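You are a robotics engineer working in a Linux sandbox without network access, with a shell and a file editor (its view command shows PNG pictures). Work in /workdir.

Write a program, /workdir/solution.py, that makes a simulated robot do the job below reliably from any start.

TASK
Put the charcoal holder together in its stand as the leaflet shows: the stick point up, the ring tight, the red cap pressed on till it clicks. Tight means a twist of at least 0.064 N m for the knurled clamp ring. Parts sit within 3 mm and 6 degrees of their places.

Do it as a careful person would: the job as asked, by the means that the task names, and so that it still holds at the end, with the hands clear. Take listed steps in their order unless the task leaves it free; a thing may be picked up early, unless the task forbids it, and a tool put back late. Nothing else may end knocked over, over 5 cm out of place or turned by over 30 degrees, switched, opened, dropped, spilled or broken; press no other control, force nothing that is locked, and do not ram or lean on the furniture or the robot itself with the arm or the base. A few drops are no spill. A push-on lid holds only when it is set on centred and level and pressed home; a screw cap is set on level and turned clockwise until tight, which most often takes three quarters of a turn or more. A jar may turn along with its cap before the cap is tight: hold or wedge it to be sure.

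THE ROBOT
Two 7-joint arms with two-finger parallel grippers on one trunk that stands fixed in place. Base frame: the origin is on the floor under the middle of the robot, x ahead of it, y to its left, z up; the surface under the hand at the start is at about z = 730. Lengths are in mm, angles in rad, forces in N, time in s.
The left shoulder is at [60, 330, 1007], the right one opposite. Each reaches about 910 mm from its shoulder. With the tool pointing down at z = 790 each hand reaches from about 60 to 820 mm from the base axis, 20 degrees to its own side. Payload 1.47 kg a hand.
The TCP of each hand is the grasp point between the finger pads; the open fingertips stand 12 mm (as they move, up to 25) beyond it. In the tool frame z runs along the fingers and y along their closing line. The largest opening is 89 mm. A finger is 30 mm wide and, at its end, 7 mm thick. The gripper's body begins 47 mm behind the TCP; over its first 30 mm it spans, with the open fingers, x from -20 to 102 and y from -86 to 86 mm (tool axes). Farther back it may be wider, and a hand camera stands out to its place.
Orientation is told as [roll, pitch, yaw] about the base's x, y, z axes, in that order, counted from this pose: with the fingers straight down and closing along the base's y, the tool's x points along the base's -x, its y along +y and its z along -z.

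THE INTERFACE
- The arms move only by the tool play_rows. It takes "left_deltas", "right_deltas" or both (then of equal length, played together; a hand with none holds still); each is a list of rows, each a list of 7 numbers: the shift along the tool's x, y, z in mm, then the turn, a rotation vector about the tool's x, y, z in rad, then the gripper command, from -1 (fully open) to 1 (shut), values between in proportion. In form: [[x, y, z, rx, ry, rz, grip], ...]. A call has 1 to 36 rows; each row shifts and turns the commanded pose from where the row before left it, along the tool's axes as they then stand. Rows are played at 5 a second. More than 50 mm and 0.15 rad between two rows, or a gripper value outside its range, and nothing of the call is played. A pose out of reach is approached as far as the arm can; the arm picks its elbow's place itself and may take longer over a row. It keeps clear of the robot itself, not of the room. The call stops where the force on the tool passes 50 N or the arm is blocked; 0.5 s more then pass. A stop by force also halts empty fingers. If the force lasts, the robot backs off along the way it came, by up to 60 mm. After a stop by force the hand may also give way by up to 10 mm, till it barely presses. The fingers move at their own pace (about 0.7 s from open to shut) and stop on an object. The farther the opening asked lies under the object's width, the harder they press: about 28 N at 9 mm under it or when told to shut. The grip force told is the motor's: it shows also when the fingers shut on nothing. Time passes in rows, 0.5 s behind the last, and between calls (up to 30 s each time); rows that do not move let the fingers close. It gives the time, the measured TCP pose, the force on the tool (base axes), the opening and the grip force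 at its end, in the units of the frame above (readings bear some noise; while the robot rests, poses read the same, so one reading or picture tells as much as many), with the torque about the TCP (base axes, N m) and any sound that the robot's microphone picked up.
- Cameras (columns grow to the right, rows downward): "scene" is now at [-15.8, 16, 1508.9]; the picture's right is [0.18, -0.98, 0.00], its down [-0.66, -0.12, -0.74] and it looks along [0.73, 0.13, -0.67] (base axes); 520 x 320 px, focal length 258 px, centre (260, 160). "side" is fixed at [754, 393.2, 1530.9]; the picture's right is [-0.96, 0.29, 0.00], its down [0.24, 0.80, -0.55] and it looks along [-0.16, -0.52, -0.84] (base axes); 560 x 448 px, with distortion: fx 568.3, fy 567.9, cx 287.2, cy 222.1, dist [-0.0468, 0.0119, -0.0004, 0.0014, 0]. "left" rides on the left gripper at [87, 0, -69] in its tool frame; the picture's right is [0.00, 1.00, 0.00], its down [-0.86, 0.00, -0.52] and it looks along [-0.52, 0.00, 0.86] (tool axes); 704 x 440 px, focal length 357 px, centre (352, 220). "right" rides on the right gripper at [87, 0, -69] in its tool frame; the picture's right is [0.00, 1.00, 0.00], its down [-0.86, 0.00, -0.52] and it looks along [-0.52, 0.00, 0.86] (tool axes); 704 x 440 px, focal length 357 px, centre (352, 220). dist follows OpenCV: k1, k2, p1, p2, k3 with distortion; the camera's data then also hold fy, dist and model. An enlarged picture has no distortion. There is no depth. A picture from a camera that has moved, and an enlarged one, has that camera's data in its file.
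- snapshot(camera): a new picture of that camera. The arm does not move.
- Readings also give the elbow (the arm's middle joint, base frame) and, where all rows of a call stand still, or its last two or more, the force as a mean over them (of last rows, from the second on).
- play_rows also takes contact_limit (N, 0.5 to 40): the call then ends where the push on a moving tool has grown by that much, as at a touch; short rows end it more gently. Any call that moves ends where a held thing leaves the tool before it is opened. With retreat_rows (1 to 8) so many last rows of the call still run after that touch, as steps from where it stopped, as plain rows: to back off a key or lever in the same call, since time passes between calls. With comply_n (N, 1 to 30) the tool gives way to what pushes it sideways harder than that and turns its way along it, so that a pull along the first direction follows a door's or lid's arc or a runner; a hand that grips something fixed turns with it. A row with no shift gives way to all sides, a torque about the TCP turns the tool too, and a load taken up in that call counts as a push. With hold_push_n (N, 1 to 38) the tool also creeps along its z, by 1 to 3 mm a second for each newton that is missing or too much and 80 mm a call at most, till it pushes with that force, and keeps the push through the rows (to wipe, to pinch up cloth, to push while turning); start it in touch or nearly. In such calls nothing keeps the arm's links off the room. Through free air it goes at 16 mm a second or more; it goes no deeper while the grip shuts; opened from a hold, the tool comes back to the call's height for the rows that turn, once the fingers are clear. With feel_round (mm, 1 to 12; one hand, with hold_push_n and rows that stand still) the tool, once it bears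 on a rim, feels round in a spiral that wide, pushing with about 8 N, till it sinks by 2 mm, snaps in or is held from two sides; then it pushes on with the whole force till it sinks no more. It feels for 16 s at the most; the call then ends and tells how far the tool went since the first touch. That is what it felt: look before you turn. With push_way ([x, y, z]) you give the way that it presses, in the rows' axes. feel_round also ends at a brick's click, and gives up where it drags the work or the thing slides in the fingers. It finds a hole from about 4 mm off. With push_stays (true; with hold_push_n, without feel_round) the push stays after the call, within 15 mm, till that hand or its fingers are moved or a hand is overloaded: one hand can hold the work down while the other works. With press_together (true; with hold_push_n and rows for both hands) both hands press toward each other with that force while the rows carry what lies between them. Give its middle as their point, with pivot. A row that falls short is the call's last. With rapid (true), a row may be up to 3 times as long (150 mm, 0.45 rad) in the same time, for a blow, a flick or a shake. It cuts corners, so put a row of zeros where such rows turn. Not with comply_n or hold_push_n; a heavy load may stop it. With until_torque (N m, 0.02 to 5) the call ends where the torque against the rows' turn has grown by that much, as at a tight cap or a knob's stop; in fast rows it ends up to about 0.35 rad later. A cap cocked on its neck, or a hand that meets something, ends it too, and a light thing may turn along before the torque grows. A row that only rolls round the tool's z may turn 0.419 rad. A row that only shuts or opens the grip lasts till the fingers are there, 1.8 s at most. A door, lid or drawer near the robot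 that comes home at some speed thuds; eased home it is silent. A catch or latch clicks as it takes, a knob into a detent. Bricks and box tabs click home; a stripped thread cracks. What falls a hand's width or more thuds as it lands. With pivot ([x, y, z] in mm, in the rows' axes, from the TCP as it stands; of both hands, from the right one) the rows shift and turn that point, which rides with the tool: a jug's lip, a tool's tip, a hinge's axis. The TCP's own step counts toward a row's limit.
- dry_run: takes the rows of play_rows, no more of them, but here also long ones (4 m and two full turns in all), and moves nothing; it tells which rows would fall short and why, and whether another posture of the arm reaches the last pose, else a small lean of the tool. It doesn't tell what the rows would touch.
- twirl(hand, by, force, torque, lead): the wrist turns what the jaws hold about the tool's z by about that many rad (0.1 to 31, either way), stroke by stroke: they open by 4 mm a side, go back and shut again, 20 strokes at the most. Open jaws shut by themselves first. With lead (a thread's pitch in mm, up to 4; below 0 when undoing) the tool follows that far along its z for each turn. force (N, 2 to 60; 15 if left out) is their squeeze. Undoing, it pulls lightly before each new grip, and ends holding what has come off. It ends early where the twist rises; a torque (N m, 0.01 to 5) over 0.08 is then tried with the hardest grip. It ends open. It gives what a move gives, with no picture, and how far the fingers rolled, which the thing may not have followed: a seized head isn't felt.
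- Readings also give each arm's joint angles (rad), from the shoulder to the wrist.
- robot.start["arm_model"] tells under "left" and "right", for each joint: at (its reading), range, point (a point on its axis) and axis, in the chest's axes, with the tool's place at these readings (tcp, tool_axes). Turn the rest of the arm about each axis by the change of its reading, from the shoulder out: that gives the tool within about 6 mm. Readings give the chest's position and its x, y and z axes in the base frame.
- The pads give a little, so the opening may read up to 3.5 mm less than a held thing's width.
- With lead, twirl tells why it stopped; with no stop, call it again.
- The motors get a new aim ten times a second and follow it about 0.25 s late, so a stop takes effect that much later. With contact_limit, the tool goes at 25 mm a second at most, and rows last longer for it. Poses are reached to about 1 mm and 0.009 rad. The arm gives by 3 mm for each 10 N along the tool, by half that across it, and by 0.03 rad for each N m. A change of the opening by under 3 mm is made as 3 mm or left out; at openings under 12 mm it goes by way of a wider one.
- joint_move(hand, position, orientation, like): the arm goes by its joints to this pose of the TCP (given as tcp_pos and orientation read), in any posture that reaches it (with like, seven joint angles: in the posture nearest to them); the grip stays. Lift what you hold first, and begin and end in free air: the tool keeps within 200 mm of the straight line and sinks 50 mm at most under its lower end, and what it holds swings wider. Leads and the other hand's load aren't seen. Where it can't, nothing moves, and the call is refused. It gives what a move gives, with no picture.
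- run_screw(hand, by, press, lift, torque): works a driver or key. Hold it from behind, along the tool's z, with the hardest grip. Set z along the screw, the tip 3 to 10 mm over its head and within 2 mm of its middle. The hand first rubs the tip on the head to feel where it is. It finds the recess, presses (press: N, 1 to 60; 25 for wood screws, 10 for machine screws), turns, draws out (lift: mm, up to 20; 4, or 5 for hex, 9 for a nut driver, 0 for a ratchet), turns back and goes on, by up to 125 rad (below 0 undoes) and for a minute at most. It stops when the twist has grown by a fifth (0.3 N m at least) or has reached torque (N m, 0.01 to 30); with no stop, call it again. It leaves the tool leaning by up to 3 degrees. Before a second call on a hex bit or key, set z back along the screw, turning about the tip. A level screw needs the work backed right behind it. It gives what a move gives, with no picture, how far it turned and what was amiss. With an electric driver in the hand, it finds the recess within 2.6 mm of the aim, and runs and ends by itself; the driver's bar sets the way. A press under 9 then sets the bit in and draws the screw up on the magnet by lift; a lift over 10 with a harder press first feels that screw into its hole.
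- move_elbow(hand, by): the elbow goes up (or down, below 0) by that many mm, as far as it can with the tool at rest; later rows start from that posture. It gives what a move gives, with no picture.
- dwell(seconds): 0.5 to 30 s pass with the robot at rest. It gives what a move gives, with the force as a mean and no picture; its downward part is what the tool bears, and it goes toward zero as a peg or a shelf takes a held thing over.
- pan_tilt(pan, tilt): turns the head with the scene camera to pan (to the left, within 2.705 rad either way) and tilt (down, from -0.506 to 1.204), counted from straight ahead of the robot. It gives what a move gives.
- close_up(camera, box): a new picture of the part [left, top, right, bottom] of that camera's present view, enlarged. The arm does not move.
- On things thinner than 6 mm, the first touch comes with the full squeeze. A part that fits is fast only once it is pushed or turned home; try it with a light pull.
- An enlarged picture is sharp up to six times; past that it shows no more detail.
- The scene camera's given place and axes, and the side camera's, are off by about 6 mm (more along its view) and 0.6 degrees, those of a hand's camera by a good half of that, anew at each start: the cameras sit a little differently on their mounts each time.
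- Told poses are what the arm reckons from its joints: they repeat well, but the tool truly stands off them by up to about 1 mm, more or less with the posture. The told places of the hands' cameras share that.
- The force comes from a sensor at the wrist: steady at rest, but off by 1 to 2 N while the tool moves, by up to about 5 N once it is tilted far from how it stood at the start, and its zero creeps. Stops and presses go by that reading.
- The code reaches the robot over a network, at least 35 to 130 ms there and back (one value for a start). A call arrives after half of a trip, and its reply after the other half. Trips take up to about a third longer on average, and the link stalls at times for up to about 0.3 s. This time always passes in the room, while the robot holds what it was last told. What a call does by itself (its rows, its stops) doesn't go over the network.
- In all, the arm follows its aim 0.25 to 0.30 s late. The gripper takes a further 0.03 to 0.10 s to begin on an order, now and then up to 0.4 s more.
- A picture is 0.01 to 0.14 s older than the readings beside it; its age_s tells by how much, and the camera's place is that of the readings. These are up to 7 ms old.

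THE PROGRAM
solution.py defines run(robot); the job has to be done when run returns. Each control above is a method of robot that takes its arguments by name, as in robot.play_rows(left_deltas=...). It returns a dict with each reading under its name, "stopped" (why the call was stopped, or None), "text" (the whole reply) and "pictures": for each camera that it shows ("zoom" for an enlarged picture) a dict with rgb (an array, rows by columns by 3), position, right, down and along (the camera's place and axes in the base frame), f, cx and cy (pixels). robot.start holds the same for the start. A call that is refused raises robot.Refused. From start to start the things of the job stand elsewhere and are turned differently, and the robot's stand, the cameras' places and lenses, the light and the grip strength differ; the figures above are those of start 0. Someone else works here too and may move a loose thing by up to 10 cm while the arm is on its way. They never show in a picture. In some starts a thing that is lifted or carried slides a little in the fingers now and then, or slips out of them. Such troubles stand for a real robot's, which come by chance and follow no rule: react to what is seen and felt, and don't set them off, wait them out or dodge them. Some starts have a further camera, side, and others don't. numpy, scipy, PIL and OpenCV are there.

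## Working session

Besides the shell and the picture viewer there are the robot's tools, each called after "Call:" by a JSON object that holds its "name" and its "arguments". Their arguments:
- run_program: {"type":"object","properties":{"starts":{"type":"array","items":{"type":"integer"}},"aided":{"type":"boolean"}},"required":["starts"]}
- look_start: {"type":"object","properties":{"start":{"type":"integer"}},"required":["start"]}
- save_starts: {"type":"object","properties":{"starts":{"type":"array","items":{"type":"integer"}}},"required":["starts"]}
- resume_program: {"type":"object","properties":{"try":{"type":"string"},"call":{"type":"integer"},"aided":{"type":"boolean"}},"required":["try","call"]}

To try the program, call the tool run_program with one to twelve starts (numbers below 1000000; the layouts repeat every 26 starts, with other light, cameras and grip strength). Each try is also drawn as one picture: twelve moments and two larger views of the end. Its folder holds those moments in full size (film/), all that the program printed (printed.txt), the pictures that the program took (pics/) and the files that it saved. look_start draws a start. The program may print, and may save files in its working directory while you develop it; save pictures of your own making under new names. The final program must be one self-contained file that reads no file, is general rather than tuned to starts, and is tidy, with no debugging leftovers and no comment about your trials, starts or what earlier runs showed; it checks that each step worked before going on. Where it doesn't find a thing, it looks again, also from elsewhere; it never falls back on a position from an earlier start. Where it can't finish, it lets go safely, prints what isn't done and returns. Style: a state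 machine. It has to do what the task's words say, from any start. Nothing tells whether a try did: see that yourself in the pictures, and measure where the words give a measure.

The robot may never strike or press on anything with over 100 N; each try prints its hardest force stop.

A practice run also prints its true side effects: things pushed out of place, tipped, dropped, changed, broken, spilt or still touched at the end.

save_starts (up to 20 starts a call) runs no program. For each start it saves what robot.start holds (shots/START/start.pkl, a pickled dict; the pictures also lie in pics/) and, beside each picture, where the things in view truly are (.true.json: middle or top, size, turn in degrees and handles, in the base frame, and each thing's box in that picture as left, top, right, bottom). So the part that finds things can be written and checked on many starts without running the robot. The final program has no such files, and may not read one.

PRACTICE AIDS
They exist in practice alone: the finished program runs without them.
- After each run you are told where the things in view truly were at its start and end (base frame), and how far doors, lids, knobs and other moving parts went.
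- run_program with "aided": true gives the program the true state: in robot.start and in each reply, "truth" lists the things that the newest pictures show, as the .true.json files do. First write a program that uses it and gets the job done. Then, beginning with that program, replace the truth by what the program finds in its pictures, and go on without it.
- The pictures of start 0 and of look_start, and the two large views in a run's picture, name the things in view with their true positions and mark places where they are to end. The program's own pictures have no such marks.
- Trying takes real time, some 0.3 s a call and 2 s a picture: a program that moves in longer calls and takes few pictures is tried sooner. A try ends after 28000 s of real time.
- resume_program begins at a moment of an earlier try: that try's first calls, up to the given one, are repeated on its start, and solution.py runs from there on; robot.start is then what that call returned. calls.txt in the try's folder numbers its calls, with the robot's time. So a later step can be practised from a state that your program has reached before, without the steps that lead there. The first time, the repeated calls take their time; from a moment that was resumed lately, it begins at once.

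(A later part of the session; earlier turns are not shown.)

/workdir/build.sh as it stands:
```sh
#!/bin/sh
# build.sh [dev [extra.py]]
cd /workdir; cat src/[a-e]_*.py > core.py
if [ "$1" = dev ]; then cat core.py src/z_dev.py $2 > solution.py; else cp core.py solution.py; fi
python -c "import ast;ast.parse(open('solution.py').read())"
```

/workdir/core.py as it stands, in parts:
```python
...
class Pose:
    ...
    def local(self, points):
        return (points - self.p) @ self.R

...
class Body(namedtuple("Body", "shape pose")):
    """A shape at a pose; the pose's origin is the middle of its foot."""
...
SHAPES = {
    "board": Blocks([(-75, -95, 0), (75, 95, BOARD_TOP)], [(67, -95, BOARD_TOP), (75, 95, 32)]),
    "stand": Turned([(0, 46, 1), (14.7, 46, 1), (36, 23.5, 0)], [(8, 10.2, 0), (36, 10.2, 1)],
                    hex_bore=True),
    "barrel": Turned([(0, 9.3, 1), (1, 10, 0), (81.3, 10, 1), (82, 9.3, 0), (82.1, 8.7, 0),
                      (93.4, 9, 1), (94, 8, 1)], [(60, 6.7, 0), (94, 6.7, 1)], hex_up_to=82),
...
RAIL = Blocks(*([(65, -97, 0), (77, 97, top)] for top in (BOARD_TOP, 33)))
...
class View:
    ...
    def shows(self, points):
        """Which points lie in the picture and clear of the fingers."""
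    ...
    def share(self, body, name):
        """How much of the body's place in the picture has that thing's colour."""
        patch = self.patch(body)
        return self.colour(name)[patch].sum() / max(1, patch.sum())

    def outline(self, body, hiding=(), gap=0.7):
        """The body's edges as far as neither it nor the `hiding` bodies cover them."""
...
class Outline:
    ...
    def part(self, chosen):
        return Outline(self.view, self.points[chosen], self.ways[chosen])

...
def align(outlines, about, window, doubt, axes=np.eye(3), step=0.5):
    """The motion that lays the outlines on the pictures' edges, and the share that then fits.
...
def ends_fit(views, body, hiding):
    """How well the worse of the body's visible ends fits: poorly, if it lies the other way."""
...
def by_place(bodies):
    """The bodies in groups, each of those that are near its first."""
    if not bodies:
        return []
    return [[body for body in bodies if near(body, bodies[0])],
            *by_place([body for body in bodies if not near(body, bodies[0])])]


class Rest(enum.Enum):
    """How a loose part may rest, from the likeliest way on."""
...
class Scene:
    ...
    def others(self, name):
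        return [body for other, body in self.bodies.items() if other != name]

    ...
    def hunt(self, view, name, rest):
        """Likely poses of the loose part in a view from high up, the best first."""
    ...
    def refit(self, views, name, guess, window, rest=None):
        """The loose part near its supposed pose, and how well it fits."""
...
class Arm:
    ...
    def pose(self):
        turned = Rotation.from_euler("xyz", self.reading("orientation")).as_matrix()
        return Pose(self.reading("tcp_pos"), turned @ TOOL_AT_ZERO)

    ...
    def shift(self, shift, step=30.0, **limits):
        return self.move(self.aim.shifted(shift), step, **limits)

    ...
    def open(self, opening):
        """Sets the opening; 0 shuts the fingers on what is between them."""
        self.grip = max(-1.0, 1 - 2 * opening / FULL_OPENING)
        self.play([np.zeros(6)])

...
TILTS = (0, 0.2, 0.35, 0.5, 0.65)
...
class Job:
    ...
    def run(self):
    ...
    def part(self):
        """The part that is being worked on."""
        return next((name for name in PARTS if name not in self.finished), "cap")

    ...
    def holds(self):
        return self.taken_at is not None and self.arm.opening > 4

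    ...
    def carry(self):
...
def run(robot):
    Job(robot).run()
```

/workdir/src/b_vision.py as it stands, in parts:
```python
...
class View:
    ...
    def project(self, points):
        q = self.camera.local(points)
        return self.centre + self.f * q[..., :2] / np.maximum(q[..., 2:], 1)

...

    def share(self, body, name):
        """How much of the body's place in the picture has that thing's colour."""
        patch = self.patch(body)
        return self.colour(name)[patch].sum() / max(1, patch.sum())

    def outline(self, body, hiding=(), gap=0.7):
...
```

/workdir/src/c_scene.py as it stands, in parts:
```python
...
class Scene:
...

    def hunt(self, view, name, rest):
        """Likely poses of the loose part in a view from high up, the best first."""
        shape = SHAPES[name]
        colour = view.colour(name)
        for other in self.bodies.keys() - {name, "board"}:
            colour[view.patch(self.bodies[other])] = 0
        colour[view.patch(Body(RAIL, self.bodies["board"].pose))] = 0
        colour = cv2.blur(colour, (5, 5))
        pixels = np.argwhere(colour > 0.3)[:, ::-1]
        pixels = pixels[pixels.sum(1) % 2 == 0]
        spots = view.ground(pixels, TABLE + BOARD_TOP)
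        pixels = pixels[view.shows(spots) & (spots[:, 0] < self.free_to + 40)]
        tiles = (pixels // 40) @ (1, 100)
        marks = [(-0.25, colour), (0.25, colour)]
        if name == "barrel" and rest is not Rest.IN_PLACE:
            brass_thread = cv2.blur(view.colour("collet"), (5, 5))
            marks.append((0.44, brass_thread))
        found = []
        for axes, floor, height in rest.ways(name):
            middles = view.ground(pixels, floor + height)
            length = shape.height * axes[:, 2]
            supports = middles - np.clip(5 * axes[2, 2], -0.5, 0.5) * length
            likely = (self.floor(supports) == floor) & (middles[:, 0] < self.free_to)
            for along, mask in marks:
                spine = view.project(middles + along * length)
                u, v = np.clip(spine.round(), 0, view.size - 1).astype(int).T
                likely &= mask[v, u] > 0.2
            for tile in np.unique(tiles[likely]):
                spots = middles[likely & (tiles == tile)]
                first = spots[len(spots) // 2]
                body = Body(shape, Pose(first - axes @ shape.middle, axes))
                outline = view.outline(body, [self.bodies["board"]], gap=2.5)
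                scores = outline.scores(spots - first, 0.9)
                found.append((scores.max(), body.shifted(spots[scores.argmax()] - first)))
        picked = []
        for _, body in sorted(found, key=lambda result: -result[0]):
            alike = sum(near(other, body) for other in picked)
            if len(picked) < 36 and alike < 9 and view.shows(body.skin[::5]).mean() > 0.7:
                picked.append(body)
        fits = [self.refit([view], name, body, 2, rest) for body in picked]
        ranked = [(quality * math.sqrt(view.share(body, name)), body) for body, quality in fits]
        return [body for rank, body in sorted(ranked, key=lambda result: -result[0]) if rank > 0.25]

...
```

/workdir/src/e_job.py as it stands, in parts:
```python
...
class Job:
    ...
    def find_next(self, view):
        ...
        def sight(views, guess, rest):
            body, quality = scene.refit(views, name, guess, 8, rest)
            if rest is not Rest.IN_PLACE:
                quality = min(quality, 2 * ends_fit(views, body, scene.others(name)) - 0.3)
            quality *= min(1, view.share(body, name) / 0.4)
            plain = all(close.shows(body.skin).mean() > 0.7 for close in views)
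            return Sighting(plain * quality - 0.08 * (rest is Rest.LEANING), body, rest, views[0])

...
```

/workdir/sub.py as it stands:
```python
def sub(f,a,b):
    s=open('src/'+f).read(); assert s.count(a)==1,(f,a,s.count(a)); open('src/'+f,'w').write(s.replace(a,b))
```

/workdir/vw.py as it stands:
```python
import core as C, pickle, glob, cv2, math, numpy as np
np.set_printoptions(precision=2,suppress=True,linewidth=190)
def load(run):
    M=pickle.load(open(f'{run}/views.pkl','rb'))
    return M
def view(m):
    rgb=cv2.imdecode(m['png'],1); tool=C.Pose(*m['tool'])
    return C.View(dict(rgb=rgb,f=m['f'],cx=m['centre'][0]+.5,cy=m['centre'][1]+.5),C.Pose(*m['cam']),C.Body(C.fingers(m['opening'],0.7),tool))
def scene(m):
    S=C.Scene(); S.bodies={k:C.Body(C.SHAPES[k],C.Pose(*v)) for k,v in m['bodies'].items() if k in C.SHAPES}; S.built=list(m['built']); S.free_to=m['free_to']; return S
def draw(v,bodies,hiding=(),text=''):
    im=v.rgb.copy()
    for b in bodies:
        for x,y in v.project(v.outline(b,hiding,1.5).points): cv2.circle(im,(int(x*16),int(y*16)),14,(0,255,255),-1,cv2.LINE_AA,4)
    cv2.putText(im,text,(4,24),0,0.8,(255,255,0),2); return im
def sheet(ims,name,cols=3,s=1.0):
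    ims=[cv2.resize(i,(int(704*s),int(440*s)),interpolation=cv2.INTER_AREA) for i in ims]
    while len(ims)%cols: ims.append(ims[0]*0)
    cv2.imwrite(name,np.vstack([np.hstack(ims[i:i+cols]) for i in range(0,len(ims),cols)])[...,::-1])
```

```bash
cd /workdir && cat > t48.py <<'E'
from vw import *
import sys
from multiprocessing import Pool
def one(run):
    out=[];M=load(run); wide=None; done=True
    for m in M:
        if m['state']!='survey' or m['part']!='barrel': continue
        t=m['truth'].get('barrel')
        if not t or t['tilt']<60: continue
        if m['f']<400: wide=m; done=False; continue
        if done: continue
        v=view(m); S=scene(m); W=view(wide)
        if not v.shows(np.array([t['centre']],float))[0]: continue
        G=[g for g in S.hunt(W,'barrel',C.Rest.FALLEN) if np.linalg.norm(g.middle-t['centre'])<10][:3]
        if not G: continue
        done=True
        b,q=max((S.refit([v],'barrel',g,8,C.Rest.FALLEN) for g in G),key=lambda r:r[1])
        o=v.outline(b,S.others('barrel'),gap=1); E=[]
        for end in (0,94):
            p=o.part(abs(b.pose.local(o.points)[:,2]-end)<14); E+=[len(p.points),C.align([p],b.middle,(0,0,0),np.zeros(6))[1]]
        print(run[5:],m['n'],'q %.2f share %.2f'%(q,W.share(b,'barrel')),np.array(E),flush=True)
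        out.append(draw(v,[b],text=f"{run[-3:]} {m['n']}"))
    return out
if __name__=='__main__':
    I=sum(Pool(2).map(one,['runs/033_start164','runs/033_start165','runs/033_start156','runs/033_start160','runs/030_start27','runs/030_start29']),[])
    sheet(I[:12],'o.jpg',3,0.8)
E
OMP_NUM_THREADS=1 OPENBLAS_NUM_THREADS=1 python t48.py
```

```text
033_start164 36 q 0.73 share 0.94 [ 76.     0.29 193.     0.43]
033_start165 35 q 0.71 share 0.97 [ 85.     0.57 189.     0.4 ]
033_start164 62 q 0.69 share 0.98 [ 86.     0.74 117.     0.37]
033_start165 54 q 0.72 share 0.93 [ 78.     0.77 120.     0.37]
033_start165 66 q 0.78 share 0.97 [ 86.     0.81 117.     0.4 ]
033_start165 96 q 0.82 share 0.66 [ 86.     0.89 119.     0.41]
033_start164 88 q 0.73 share 0.97 [ 85.     0.54 192.     0.48]
033_start164 115 q 0.83 share 0.66 [ 86.     0.88 118.     0.43]
033_start156 55 q 0.75 share 0.94 [ 76.     0.82 201.     0.48]
033_start164 343 q 0.82 share 0.67 [ 86.     0.89 118.     0.41]
033_start156 251 q 0.79 share 0.95 [ 86.     0.79 119.     0.44]
033_start164 561 q 0.82 share 0.66 [ 86.     0.86 119.     0.43]
033_start160 35 q 0.71 share 0.98 [ 85.     0.73 126.     0.34]
033_start164 797 q 0.83 share 0.69 [ 86.     0.88 118.     0.45]
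030_start27 35 q 0.89 share 0.98 [85.    0.76 39.    0.72]
033_start164 1019 q 0.82 share 0.68 [ 86.     0.89 118.     0.37]
030_start29 36 q 0.82 share 0.96 [ 93.     0.84 114.     0.46]
```

View /workdir/o.jpg

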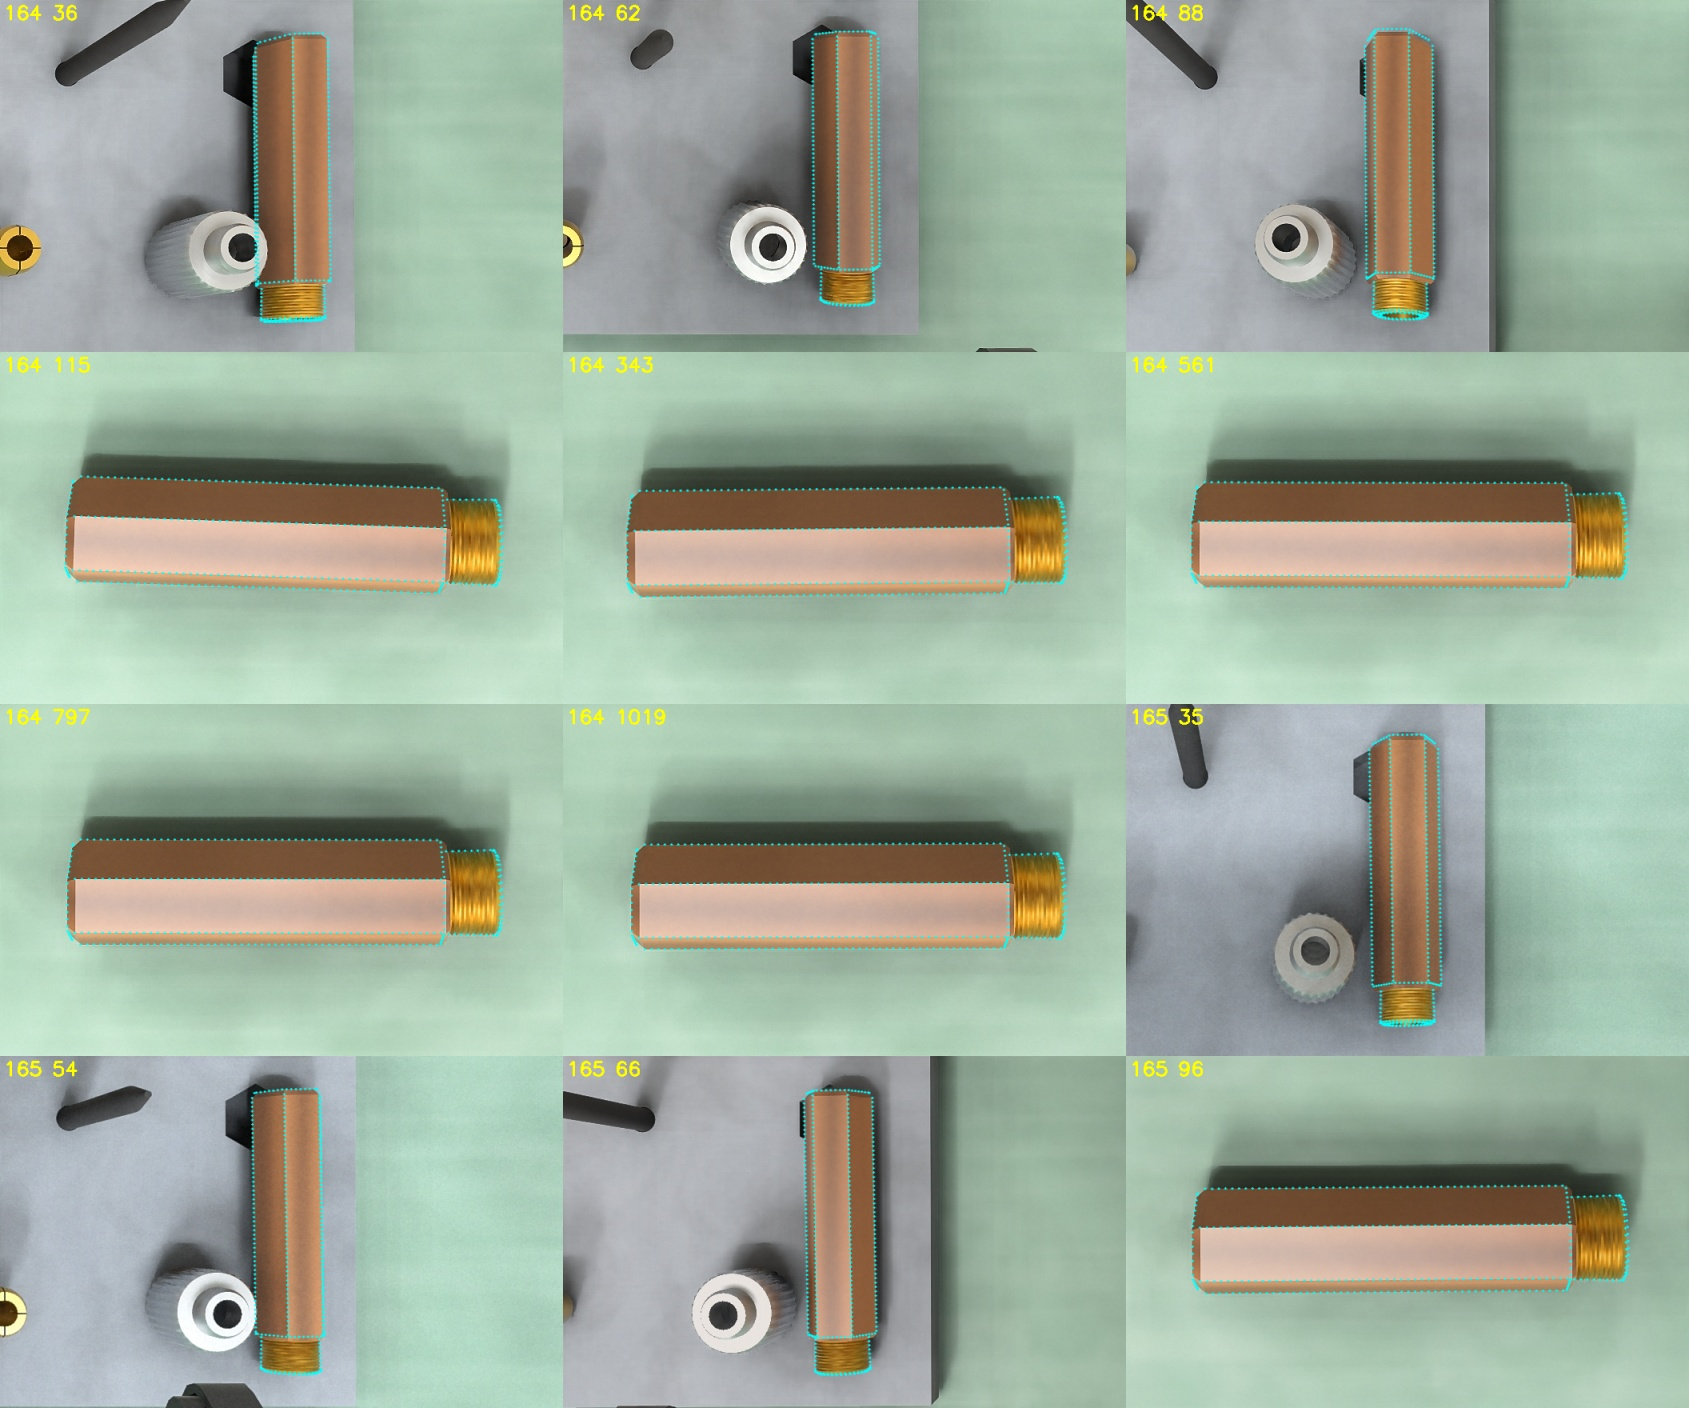

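```bash
cd /workdir && cat > t49.py <<'E'
from vw import *
import sys
from multiprocessing import Pool
def one(run):
    out=[];M=load(run); wide=None
    for i,m in enumerate(M):
        if m['state']!='survey' or m['part']!='barrel' or m['f']>400 or m['n']<20: continue
        t=m['truth'].get('barrel'); W=view(m); S=scene(m); S.bodies.pop('barrel',None)
        Z=[view(z) for z in M[i+1:i+12] if z['state']=='survey' and z['f']>400 and np.allclose(z['cam'][0],m['cam'][0],atol=1)]
        s=f"{run[5:]} {m['n']} {t['centre']} {t['tilt']} "
        for rest in (C.Rest.FALLEN,C.Rest.LEANING):
            for G in C.by_place(S.hunt(W,'barrel',rest))[:3]:
                best=(0,)
                for g in G[:4]:
                    V=[z for z in Z if z.shows(g.skin).mean()>0.7][:1]
                    if V:
                        b,q=S.refit(V,'barrel',g,8,rest); sh=W.share(b,'barrel')
                        best=max(best,(q*min(1,sh/.4),q,sh,C.ends_fit(V,b,S.others('barrel')),np.linalg.norm(b.middle-t['centre'])))
                s+=f"\n     {rest.name} {np.array(best)}"
        print(s,flush=True)
        if run.endswith('156'): out.append(W.rgb); 
    return out
if __name__=='__main__':
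    I=sum(Pool(2).map(one,['runs/033_start156','runs/033_start164','runs/033_start165','runs/032_start139','runs/033_start160']),[])
    sheet(I[:6],'o.jpg',2,1)
E
OMP_NUM_THREADS=1 OPENBLAS_NUM_THREADS=1 python t49.py
```

```text
033_start156 34 [730.0, -190.0, 782.0] 0 
     FALLEN [ 0.46  0.46  0.78  0.02 14.77]
     FALLEN [ 0.36  0.36  0.66  0.11 31.78]
     LEANING [0.79 0.79 0.85 0.69 1.21]
     LEANING [ 0.38  0.38  0.91  0.27 34.3 ]
033_start164 35 [691.0, -246.0, 758.0] 90 
     FALLEN [0.7  0.7  0.93 0.22 3.17]
     LEANING [0.78 0.78 0.89 0.05 2.68]
     LEANING [ 0.37  0.37  0.88  0.28 31.7 ]
     LEANING [ 0.34  0.34  0.85  0.23 43.79]
033_start164 55 [691.0, -246.0, 758.0] 90 
     LEANING [  0.68   0.68   0.45   0.3  134.58]
033_start156 54 [691.0, -195.0, 758.0] 90 
     FALLEN [0.75 0.75 0.93 0.49 0.83]
     FALLEN [ 0.58  0.58  0.76  0.04 19.56]
     LEANING [0.76 0.76 0.89 0.1  2.09]
     LEANING [ 0.41  0.41  0.86  0.31 33.88]
     LEANING [ 0.32  0.32  0.86  0.24 40.13]
033_start156 232 [663.0, -447.0, 740.0] 90 
033_start156 245 [663.0, -447.0, 740.0] 90 
033_start164 61 [691.0, -246.0, 758.0] 90 
     FALLEN [0.69 0.69 0.98 0.37 2.23]
     LEANING [0.69 0.69 0.98 0.34 2.6 ]
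     LEANING [ 0.42  0.42  0.93  0.3  31.35]
033_start164 71 [691.0, -246.0, 758.0] 90 
     LEANING [ 0.5   0.5   0.9   0.43 17.14]
     LEANING [ 0.34  0.34  0.87  0.36 41.28]
     LEANING [ 0.31  0.31  0.77  0.17 65.43]
033_start164 82 [691.0, -246.0, 758.0] 90 
033_start156 250 [663.0, -447.0, 740.0] 90 
     FALLEN [0.79 0.79 0.95 0.44 1.8 ]
     LEANING [0.81 0.81 0.95 0.48 2.18]
     LEANING [ 0.46  0.46  0.92  0.23 28.23]
     LEANING [ 0.35  0.35  0.78  0.28 43.93]
033_start164 87 [691.0, -246.0, 758.0] 90 
     FALLEN [0.73 0.73 0.97 0.48 1.82]
     LEANING [0.71 0.71 0.94 0.25 3.87]
     LEANING [ 0.44  0.44  0.97  0.22 30.7 ]
     LEANING [ 0.27  0.27  0.91  0.2  28.35]
033_start165 34 [691.0, -46.0, 758.0] 90 
     FALLEN [0.71 0.71 0.97 0.4  0.45]
     LEANING [0.73 0.73 0.96 0.23 1.9 ]
     LEANING [ 0.44  0.44  0.95  0.34 28.1 ]
     LEANING [ 0.33  0.33  0.63  0.07 22.78]
033_start164 114 [506.0, 1.0, 740.0] 90 
     FALLEN [0.83 0.83 0.66 0.43 2.18]
     LEANING [0.84 0.84 0.66 0.45 2.22]
     LEANING [ 0.46  0.46  0.65  0.34 29.35]
033_start164 342 [509.0, -2.0, 740.0] 90 
     FALLEN [0.82 0.82 0.67 0.41 2.  ]
     LEANING [0.82 0.82 0.66 0.41 2.73]
     LEANING [ 0.42  0.42  0.66  0.28 29.18]
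     LEANING [ 0.31  0.31  0.5   0.21 43.5 ]
033_start165 53 [691.0, -46.0, 758.0] 90 
     FALLEN [0.72 0.72 0.93 0.37 1.41]
     LEANING [0.76 0.76 0.93 0.41 2.01]
     LEANING [ 0.49  0.49  0.69  0.07 30.66]
     LEANING [ 0.25  0.25  0.85  0.25 40.22]
033_start164 560 [509.0, 0.0, 740.0] 90 
     FALLEN [0.82 0.82 0.66 0.43 1.9 ]
     LEANING [0.83 0.83 0.66 0.47 2.26]
     LEANING [ 0.51  0.51  0.66  0.4  26.7 ]
033_start165 65 [691.0, -46.0, 758.0] 90 
     FALLEN [0.78 0.78 0.97 0.4  1.26]
     LEANING [0.8  0.8  0.97 0.45 2.21]
     LEANING [ 0.48  0.48  0.95  0.37 26.81]
     LEANING [ 0.2   0.2   0.83  0.19 37.17]
033_start164 796 [509.0, 0.0, 740.0] 90 
     FALLEN [0.83 0.83 0.69 0.45 2.12]
     LEANING [0.82 0.82 0.7  0.51 3.06]
     LEANING [ 0.39  0.39  0.7   0.3  33.49]
033_start165 95 [509.0, 0.0, 740.0] 90 
     FALLEN [0.82 0.82 0.66 0.41 1.44]
     LEANING [0.84 0.84 0.66 0.48 1.91]
     LEANING [ 0.48  0.48  0.67  0.33 28.76]
033_start164 1018 [509.0, 0.0, 740.0] 90 
     FALLEN [0.82 0.82 0.68 0.37 1.91]
     LEANING [0.83 0.83 0.68 0.43 2.46]
     LEANING [ 0.51  0.51  0.68  0.15 27.19]
     LEANING [ 0.3   0.3   0.52  0.21 45.21]
032_start139 35 [739.0, 308.0, 740.0] 90 
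     LEANING [ 0.29  0.29  0.88  0.2  43.34]
032_start139 62 [510.0, 0.0, 740.0] 90 
     FALLEN [0.79 0.79 0.94 0.38 1.19]
     LEANING [0.75 0.75 0.95 0.54 3.94]
     LEANING [ 0.41  0.41  0.91  0.25 37.22]
032_start139 90 [93.0, -58.0, 150.0] 90 
033_start160 34 [666.0, -3.0, 758.0] 90 
     FALLEN [0.71 0.71 0.98 0.34 1.35]
     LEANING [0.74 0.74 0.97 0.35 2.71]
     LEANING [ 0.36  0.36  0.94  0.23 31.12]
032_start139 102 [93.0, -58.0, 150.0] 90 
032_start139 107 [93.0, -58.0, 150.0] 90 
032_start139 111 [93.0, -58.0, 150.0] 90 
032_start139 116 [93.0, -58.0, 150.0] 90 
032_start139 121 [93.0, -58.0, 150.0] 90 
```

View /workdir/o.jpg

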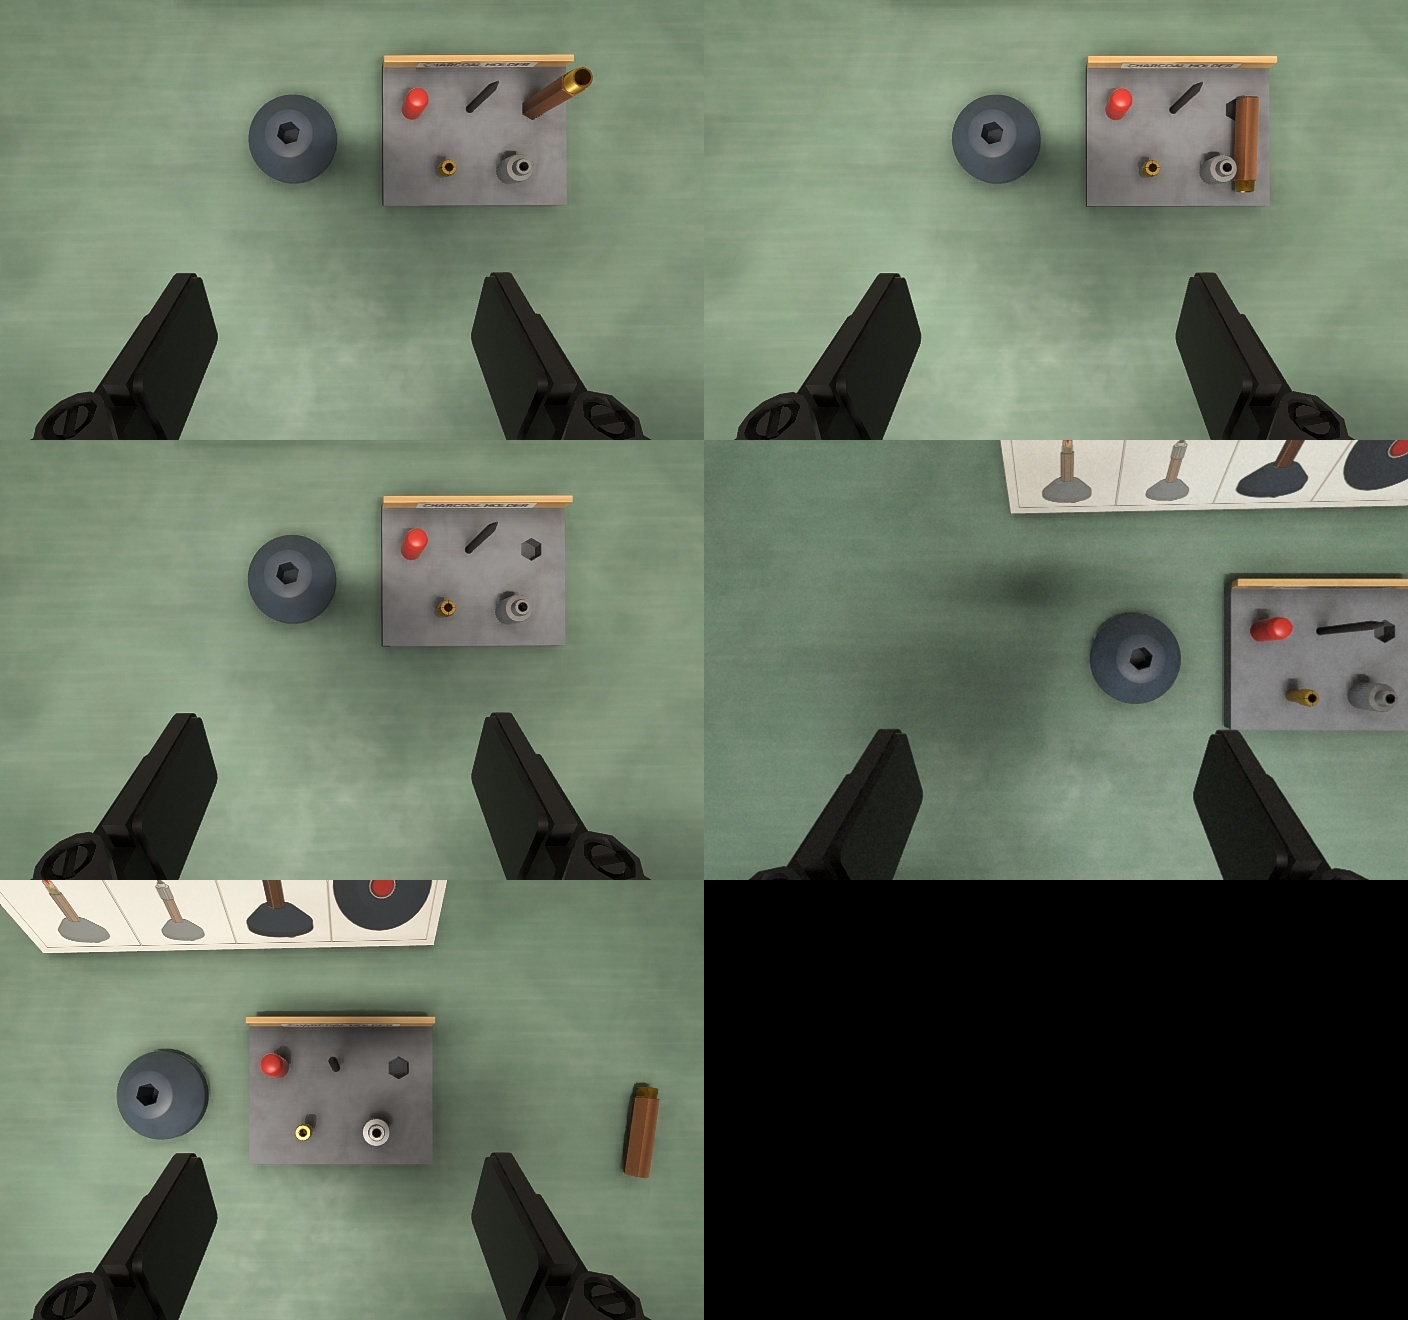

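```bash
cd /workdir && python - <<'E'
from sub import sub
sub('b_vision.py','''    def share(self, body, name):
        """How much of the body's place in the picture has that thing's colour."""
        patch = self.patch(body)
        return self.colour(name)[patch].sum() / max(1, patch.sum())
''','''    def share(self, body, mask):
        """How much of the body's place in the picture the mask fills."""
        patch = self.patch(body)
        return mask[patch].sum() / max(1, patch.sum())
''')
sub('c_scene.py','''    def hunt(self, view, name, rest):
        """Likely poses of the loose part in a view from high up, the best first."""
        shape = SHAPES[name]
        colour = view.colour(name)
        for other in self.bodies.keys() - {name, "board"}:
            colour[view.patch(self.bodies[other])] = 0
        colour[view.patch(Body(RAIL, self.bodies["board"].pose))] = 0
        colour = cv2.blur(colour, (5, 5))
''','''    def colour(self, view, name):
        """A mask of the pixels with that part's colour, without the board's wooden rail."""
        return view.colour(name) * ~view.patch(Body(RAIL, self.bodies["board"].pose))

    def hunt(self, view, name, rest):
        """Likely poses of the loose part in a view from high up, the best first."""
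        shape, mask = SHAPES[name], self.colour(view, name)
        known = [view.patch(self.bodies[other]) for other in self.bodies.keys() - {name, "board"}]
        colour = cv2.blur(mask * ~np.any(known, 0), (5, 5))
''')
sub('c_scene.py','''            for along, mask in marks:
                spine = view.project(middles + along * length)
                u, v = np.clip(spine.round(), 0, view.size - 1).astype(int).T
                likely &= mask[v, u] > 0.2
''','''            for along, mark in marks:
                spine = view.project(middles + along * length)
                u, v = np.clip(spine.round(), 0, view.size - 1).astype(int).T
                likely &= mark[v, u] > 0.2
''')
sub('c_scene.py','''math.sqrt(view.share(body, name))''','''math.sqrt(view.share(body, mask))''')
sub('e_job.py','''                quality = min(quality, 2 * ends_fit(views, body, scene.others(name)) - 0.3)
            quality *= min(1, view.share(body, name) / 0.4)
''','''                ends = ends_fit(views, body, scene.others(name))
                quality = min(quality, ends + 0.3 if name == "barrel" else 2 * ends - 0.3)
            quality *= min(1, view.share(body, scene.colour(view, name)) / 0.4)
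''')
E
./build.sh; sed -i "s/W.share(b,'barrel')/W.share(b,S.colour(W,'barrel'))/" t49.py; OMP_NUM_THREADS=1 OPENBLAS_NUM_THREADS=1 python t49.py | head -30; cat t42.py; cat x_tilt.py
```

```text
033_start156 34 [730.0, -190.0, 782.0] 0 
     FALLEN [ 0.46  0.46  0.78  0.02 14.77]
     FALLEN [ 0.36  0.36  0.66  0.11 31.78]
     LEANING [0.79 0.79 0.85 0.69 1.21]
     LEANING [ 0.38  0.38  0.91  0.27 34.3 ]
033_start164 35 [691.0, -246.0, 758.0] 90 
     FALLEN [0.7  0.7  0.93 0.22 3.17]
     LEANING [0.78 0.78 0.89 0.05 2.68]
     LEANING [ 0.37  0.37  0.88  0.28 31.7 ]
     LEANING [ 0.34  0.34  0.85  0.23 43.79]
033_start164 55 [691.0, -246.0, 758.0] 90 
033_start156 54 [691.0, -195.0, 758.0] 90 
     FALLEN [0.75 0.75 0.93 0.49 0.83]
     FALLEN [ 0.58  0.58  0.76  0.04 19.56]
     LEANING [0.76 0.76 0.89 0.1  2.09]
     LEANING [ 0.41  0.41  0.86  0.31 33.88]
     LEANING [ 0.32  0.32  0.86  0.24 40.13]
033_start156 232 [663.0, -447.0, 740.0] 90 
033_start156 245 [663.0, -447.0, 740.0] 90 
033_start164 61 [691.0, -246.0, 758.0] 90 
     FALLEN [0.69 0.69 0.98 0.37 2.23]
     LEANING [0.69 0.69 0.98 0.34 2.6 ]
     LEANING [ 0.42  0.42  0.93  0.3  31.35]
033_start164 71 [691.0, -246.0, 758.0] 90 
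     LEANING [ 0.5   0.5   0.9   0.43 17.14]
     LEANING [ 0.34  0.34  0.87  0.36 41.28]
     LEANING [ 0.31  0.31  0.77  0.17 65.43]
033_start164 82 [691.0, -246.0, 758.0] 90 
033_start156 250 [663.0, -447.0, 740.0] 90 
     FALLEN [0.79 0.79 0.95 0.44 1.8 ]
from t39 import *
import itertools
from collections import Counter
UP=C.UP
def rain(run,name,layout):
    m=[m for m in pickle.load(open(f'runs/{run}/rain.pkl','rb')) if m['name']==name][0]
    S=scene(m); S.pegs={k:C.Body(C.PEGS[k],C.Pose(*v)) for k,v in m['pegs'].items()}
    return S,t11.setup(layout)[1]
def why(S,name,tool,op):
    out=set()
    groups={'leaf':S.obstacles(name)[:len(C.lattice((0,400,140),10))],'board':S.bodies['board'].skin,'stand':S.bodies['stand'].skin}
    for n in C.PARTS:
        if n!=name: groups['holder' if n in S.built else n]=np.vstack([groups.get('holder',np.zeros((0,3))) if n in S.built else np.zeros((0,3)),S.bodies[n].skin])
    fl=S.floor(S.bodies[name].middle)
    for g,P in groups.items():
        P=P[P[:,2]>fl+2]
        if not len(P): continue
        for up in (0,15,40):
            L=tool.shifted(up*UP).local(P)
            if C.fingers(op).distance(L).min()<1: out.add('F'+g)
            if C.PALM.distance(L).min()<1: out.add('P'+g)
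    return out
def explain(S,name,arms):
    cnt=Counter()
    for tool,c in C.lying_grips(S,name):
        w=why(S,name,tool,2*C.SHAPES[name].radius+4)
        if not w and min(C.reach_cost(a,tool) for a in arms)==math.inf: w.add('reach')
        cnt['+'.join(sorted(w)) or 'OK']+=1
    return cnt.most_common()
if __name__=='__main__':
    S,arms=rain('031_start113','stick',9); print(S.free_to,S.bodies['stick'].pose.axis,S.bodies['stick'].bottom); print(explain(S,'stick',arms))
    grid([sketch(S,'stick','')],'o.jpg',1,1.5)

def setup(job,rec):
    global TILTS
    TILTS=(0.35,0.5)multiprocessing.pool.RemoteTraceback: 
"""
Traceback (most recent call last):
  File "/workdir/t49.py", line 20, in one
    print(s,flush=True)
    ~~~~~^^^^^^^^^^^^^^
BrokenPipeError: [Errno 32] Broken pipe
"""

The above exception was the direct cause of the following exception:

Traceback (most recent call last):
  File "/workdir/t49.py", line 24, in <module>
    I=sum(Pool(2).map(one,['runs/033_start156','runs/033_start164','runs/033_start165','runs/032_start139','runs/033_start160']),[])
          ~~~~~~~~~~~^^^^^^^^^^^^^^^^^^^^^^^^^^^^^^^^^^^^^^^^^^^^^^^^^^^^^^^^^^^^^^^^^^^^^^^^^^^^^^^^^^^^^^^^^^^^^^^^^^^^^^^^^^^
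BrokenPipeError: [Errno 32] Broken pipe
```

```bash
cd /workdir && cat > x_mix.py <<'E'
def setup(job,rec):
    import random
    global TILTS
    key=int(abs(rec.start['right_tcp_pos'][1]*1000+rec.start['left_tcp_pos'][0]*10))
    rnd=random.Random(key); mode=random.Random(key+1).randrange(4)
    print('MODE',mode,'(1: leaning strokes, 2: false jam)')
    if mode&1: TILTS=(0.35,0.5)
    dropped=set(); carry=job.carry
    def dropping():
        name,arm=job.part,job.arm
        if name=='barrel' and name not in dropped and job.holds():
            dropped.add(name); a=rnd.uniform(0,7); r=rnd.uniform(1.5,5)
            d=np.array([r*math.cos(a),r*math.sin(a),rnd.uniform(20,90)])
            arm.shift(d); arm.open(arm.opening+10); arm.open(0)
            print('INJECTED drop',name,d,file=rec.log)
        return carry()
    job.carry=dropping
    if mode&2:
        for n in ('twirl_ring','stroke_ring'):
            def wrap(by,torque,f=getattr(job,n)):
                if 'jam' not in dropped:
                    dropped.add('jam'); return f(5,torque)[0],True
                return f(by,torque)
            setattr(job,n,wrap)
E
./build.sh dev x_mix.py
```

```text
(no output)
```

Call:
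{"name": "run_program", "arguments": {"starts": [164,165,160,156,166,167], "aided": true}}

```text
start 164: the program ran to its end; ended at 592 s after 396 calls; force stops 0; side effects: none; picture: runs/034_start164/film.png
truly, at the start (base frame, mm): iron holder stand middle [690.0, 21.0, 748.0], turned -88.0 degrees; walnut holder barrel middle [730.0, -240.0, 782.0], turned -90.0 degrees; brass collet middle [665.0, -145.0, 763.0], turned -90.0 degrees; thick charcoal stick middle [730.0, -175.0, 777.0], turned -90.0 degrees; knurled clamp ring middle [665.0, -215.0, 764.0], turned -90.0 degrees; red point cap middle [730.0, -115.0, 767.0], turned -90.0 degrees
truly, at the end (base frame, mm): iron holder stand middle [690.0, 21.0, 748.0], turned -96.0 degrees; walnut holder barrel middle [690.0, 21.0, 785.0], turned 84.0 degrees; brass collet middle [690.0, 21.0, 827.0], turned -95.0 degrees; thick charcoal stick middle [690.0, 21.0, 831.0], turned -84.0 degrees; knurled clamp ring middle [690.0, 21.0, 838.0], turned -86.0 degrees; red point cap middle [690.0, 21.0, 866.0], turned -76.0 degrees; holder parts board middle [705.0, -180.0, 746.0], turned -90.0 degrees
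MODE 1 (1: leaning strokes, 2: false jam)
barrel: it has left the fingers
Done: the holder is put together, the ring tight, the cap clicked on.
real 703 calls 396 sim 591.8

start 165: the program ran to its end; ended at 492 s after 282 calls; force stops 0; side effects: none; picture: runs/034_start165/film.png
truly, at the start (base frame, mm): iron holder stand middle [705.0, 223.0, 748.0], turned -111.0 degrees; walnut holder barrel middle [730.0, -40.0, 782.0], turned -90.0 degrees; brass collet middle [665.0, 55.0, 763.0], turned -90.0 degrees; thick charcoal stick middle [730.0, 25.0, 777.0], turned -90.0 degrees; knurled clamp ring middle [665.0, -15.0, 764.0], turned -90.0 degrees; red point cap middle [730.0, 85.0, 767.0], turned -90.0 degrees; holder parts board middle [705.0, 20.0, 746.0], turned -90.0 degrees
truly, at the end (base frame, mm): iron holder stand middle [705.0, 223.0, 748.0], turned -112.0 degrees; walnut holder barrel middle [706.0, 223.0, 785.0], turned 128.0 degrees; brass collet middle [706.0, 223.0, 827.0], turned -83.0 degrees; thick charcoal stick middle [706.0, 222.0, 831.0], turned -77.0 degrees; knurled clamp ring middle [706.0, 222.0, 838.0], turned -62.0 degrees; red point cap middle [706.0, 222.0, 866.0], turned -80.0 degrees
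MODE 0 (1: leaning strokes, 2: false jam)
barrel: it has left the fingers
Done: the holder is put together, the ring tight, the cap clicked on.
real 554 calls 282 sim 492.1

start 160: the program ran to its end; ended at 671 s after 484 calls; force stops 0; side effects: none; picture: runs/034_start160/film.png
truly, at the start (base frame, mm): iron holder stand middle [649.0, 202.0, 748.0], turned -72.0 degrees; walnut holder barrel middle [680.0, -40.0, 782.0], turned -90.0 degrees; brass collet middle [615.0, 55.0, 763.0], turned -90.0 degrees; thick charcoal stick middle [680.0, 25.0, 777.0], turned -90.0 degrees; knurled clamp ring middle [615.0, -15.0, 764.0], turned -90.0 degrees; red point cap middle [680.0, 85.0, 767.0], turned -90.0 degrees; holder parts board middle [655.0, 20.0, 746.0], turned -90.0 degrees
truly, at the end (base frame, mm): iron holder stand middle [650.0, 202.0, 748.0], turned -79.0 degrees; walnut holder barrel middle [650.0, 202.0, 785.0], turned -139.0 degrees; brass collet middle [650.0, 202.0, 827.0], turned -94.0 degrees; thick charcoal stick middle [650.0, 202.0, 831.0], turned -76.0 degrees; knurled clamp ring middle [650.0, 202.0, 838.0], turned -70.0 degrees; red point cap middle [650.0, 202.0, 866.0], turned -83.0 degrees
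MODE 1 (1: leaning strokes, 2: false jam)
barrel: it has left the fingers
barrel: it does not go in
barrel: it does not go in
Done: the holder is put together, the ring tight, the cap clicked on.
real 758 calls 484 sim 671.1

start 156: the program ran to its end; ended at 532 s after 366 calls; force stops 0; side effects: none; picture: runs/034_start156/film.png
truly, at the start (base frame, mm): iron holder stand middle [701.0, 61.0, 748.0], turned -104.0 degrees; walnut holder barrel middle [730.0, -190.0, 782.0], turned -90.0 degrees; brass collet middle [665.0, -95.0, 763.0], turned -90.0 degrees; thick charcoal stick middle [730.0, -125.0, 777.0], turned -90.0 degrees; knurled clamp ring middle [665.0, -165.0, 764.0], turned -90.0 degrees; red point cap middle [730.0, -65.0, 767.0], turned -90.0 degrees; holder parts board middle [705.0, -130.0, 746.0], turned -90.0 degrees
truly, at the end (base frame, mm): iron holder stand middle [701.0, 61.0, 748.0], turned -115.0 degrees; walnut holder barrel middle [701.0, 61.0, 785.0], turned -55.0 degrees; brass collet middle [701.0, 61.0, 827.0], turned -83.0 degrees; thick charcoal stick middle [701.0, 61.0, 831.0], turned -95.0 degrees; knurled clamp ring middle [701.0, 61.0, 838.0], turned -89.0 degrees; red point cap middle [701.0, 61.0, 866.0], turned -74.0 degrees; holder parts board middle [705.0, -130.0, 746.0], turned -90.0 degrees
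MODE 1 (1: leaning strokes, 2: false jam)
barrel: it has left the fingers
Done: the holder is put together, the ring tight, the cap clicked on.
real 620 calls 366 sim 532.3

start 166: the program ran to its end; ended at 519 s after 319 calls; force stops 0; side effects: none; picture: runs/034_start166/film.png
truly, at the start (base frame, mm): iron holder stand middle [700.0, 179.0, 748.0], turned -94.0 degrees; walnut holder barrel middle [730.0, -90.0, 782.0], turned -90.0 degrees; brass collet middle [665.0, 5.0, 763.0], turned -90.0 degrees; thick charcoal stick middle [730.0, -25.0, 777.0], turned -90.0 degrees; knurled clamp ring middle [665.0, -65.0, 764.0], turned -90.0 degrees; red point cap middle [730.0, 35.0, 767.0], turned -90.0 degrees; holder parts board middle [705.0, -30.0, 746.0], turned -90.0 degrees
truly, at the end (base frame, mm): iron holder stand middle [700.0, 179.0, 748.0], turned -94.0 degrees; walnut holder barrel middle [700.0, 179.0, 785.0], turned -34.0 degrees; brass collet middle [700.0, 179.0, 827.0], turned -80.0 degrees; thick charcoal stick middle [700.0, 179.0, 831.0], turned -82.0 degrees; knurled clamp ring middle [700.0, 179.0, 838.0], turned -5.0 degrees; red point cap middle [700.0, 179.0, 866.0], turned -81.0 degrees
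MODE 2 (1: leaning strokes, 2: false jam)
barrel: it has left the fingers
ring: it jams before the end of its thread, and is turned back
Done: the holder is put together, the ring tight, the cap clicked on.
real 593 calls 319 sim 519.0

start 167: the program ran to its end; ended at 634 s after 399 calls; force stops 0; side effects: none; picture: runs/034_start167/film.png
truly, at the start (base frame, mm): iron holder stand middle [695.0, 77.0, 748.0], turned -102.0 degrees; walnut holder barrel middle [730.0, -190.0, 782.0], turned -90.0 degrees; brass collet middle [665.0, -95.0, 763.0], turned -90.0 degrees; thick charcoal stick middle [730.0, -125.0, 777.0], turned -90.0 degrees; knurled clamp ring middle [665.0, -165.0, 764.0], turned -90.0 degrees; red point cap middle [730.0, -65.0, 767.0], turned -90.0 degrees; holder parts board middle [705.0, -130.0, 746.0], turned -90.0 degrees
truly, at the end (base frame, mm): iron holder stand middle [695.0, 77.0, 748.0], turned -107.0 degrees; walnut holder barrel middle [695.0, 77.0, 785.0], turned 73.0 degrees; brass collet middle [695.0, 77.0, 827.0], turned -77.0 degrees; thick charcoal stick middle [695.0, 77.0, 831.0], turned -84.0 degrees; knurled clamp ring middle [695.0, 77.0, 838.0], turned -77.0 degrees; red point cap middle [695.0, 77.0, 866.0], turned -73.0 degrees; holder parts board middle [705.0, -130.0, 746.0], turned -90.0 degrees
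MODE 1 (1: leaning strokes, 2: false jam)
barrel: it has left the fingers
barrel: it cannot be brought to the holder so
Done: the holder is put together, the ring tight, the cap clicked on.
real 725 calls 397 sim 633.5
```

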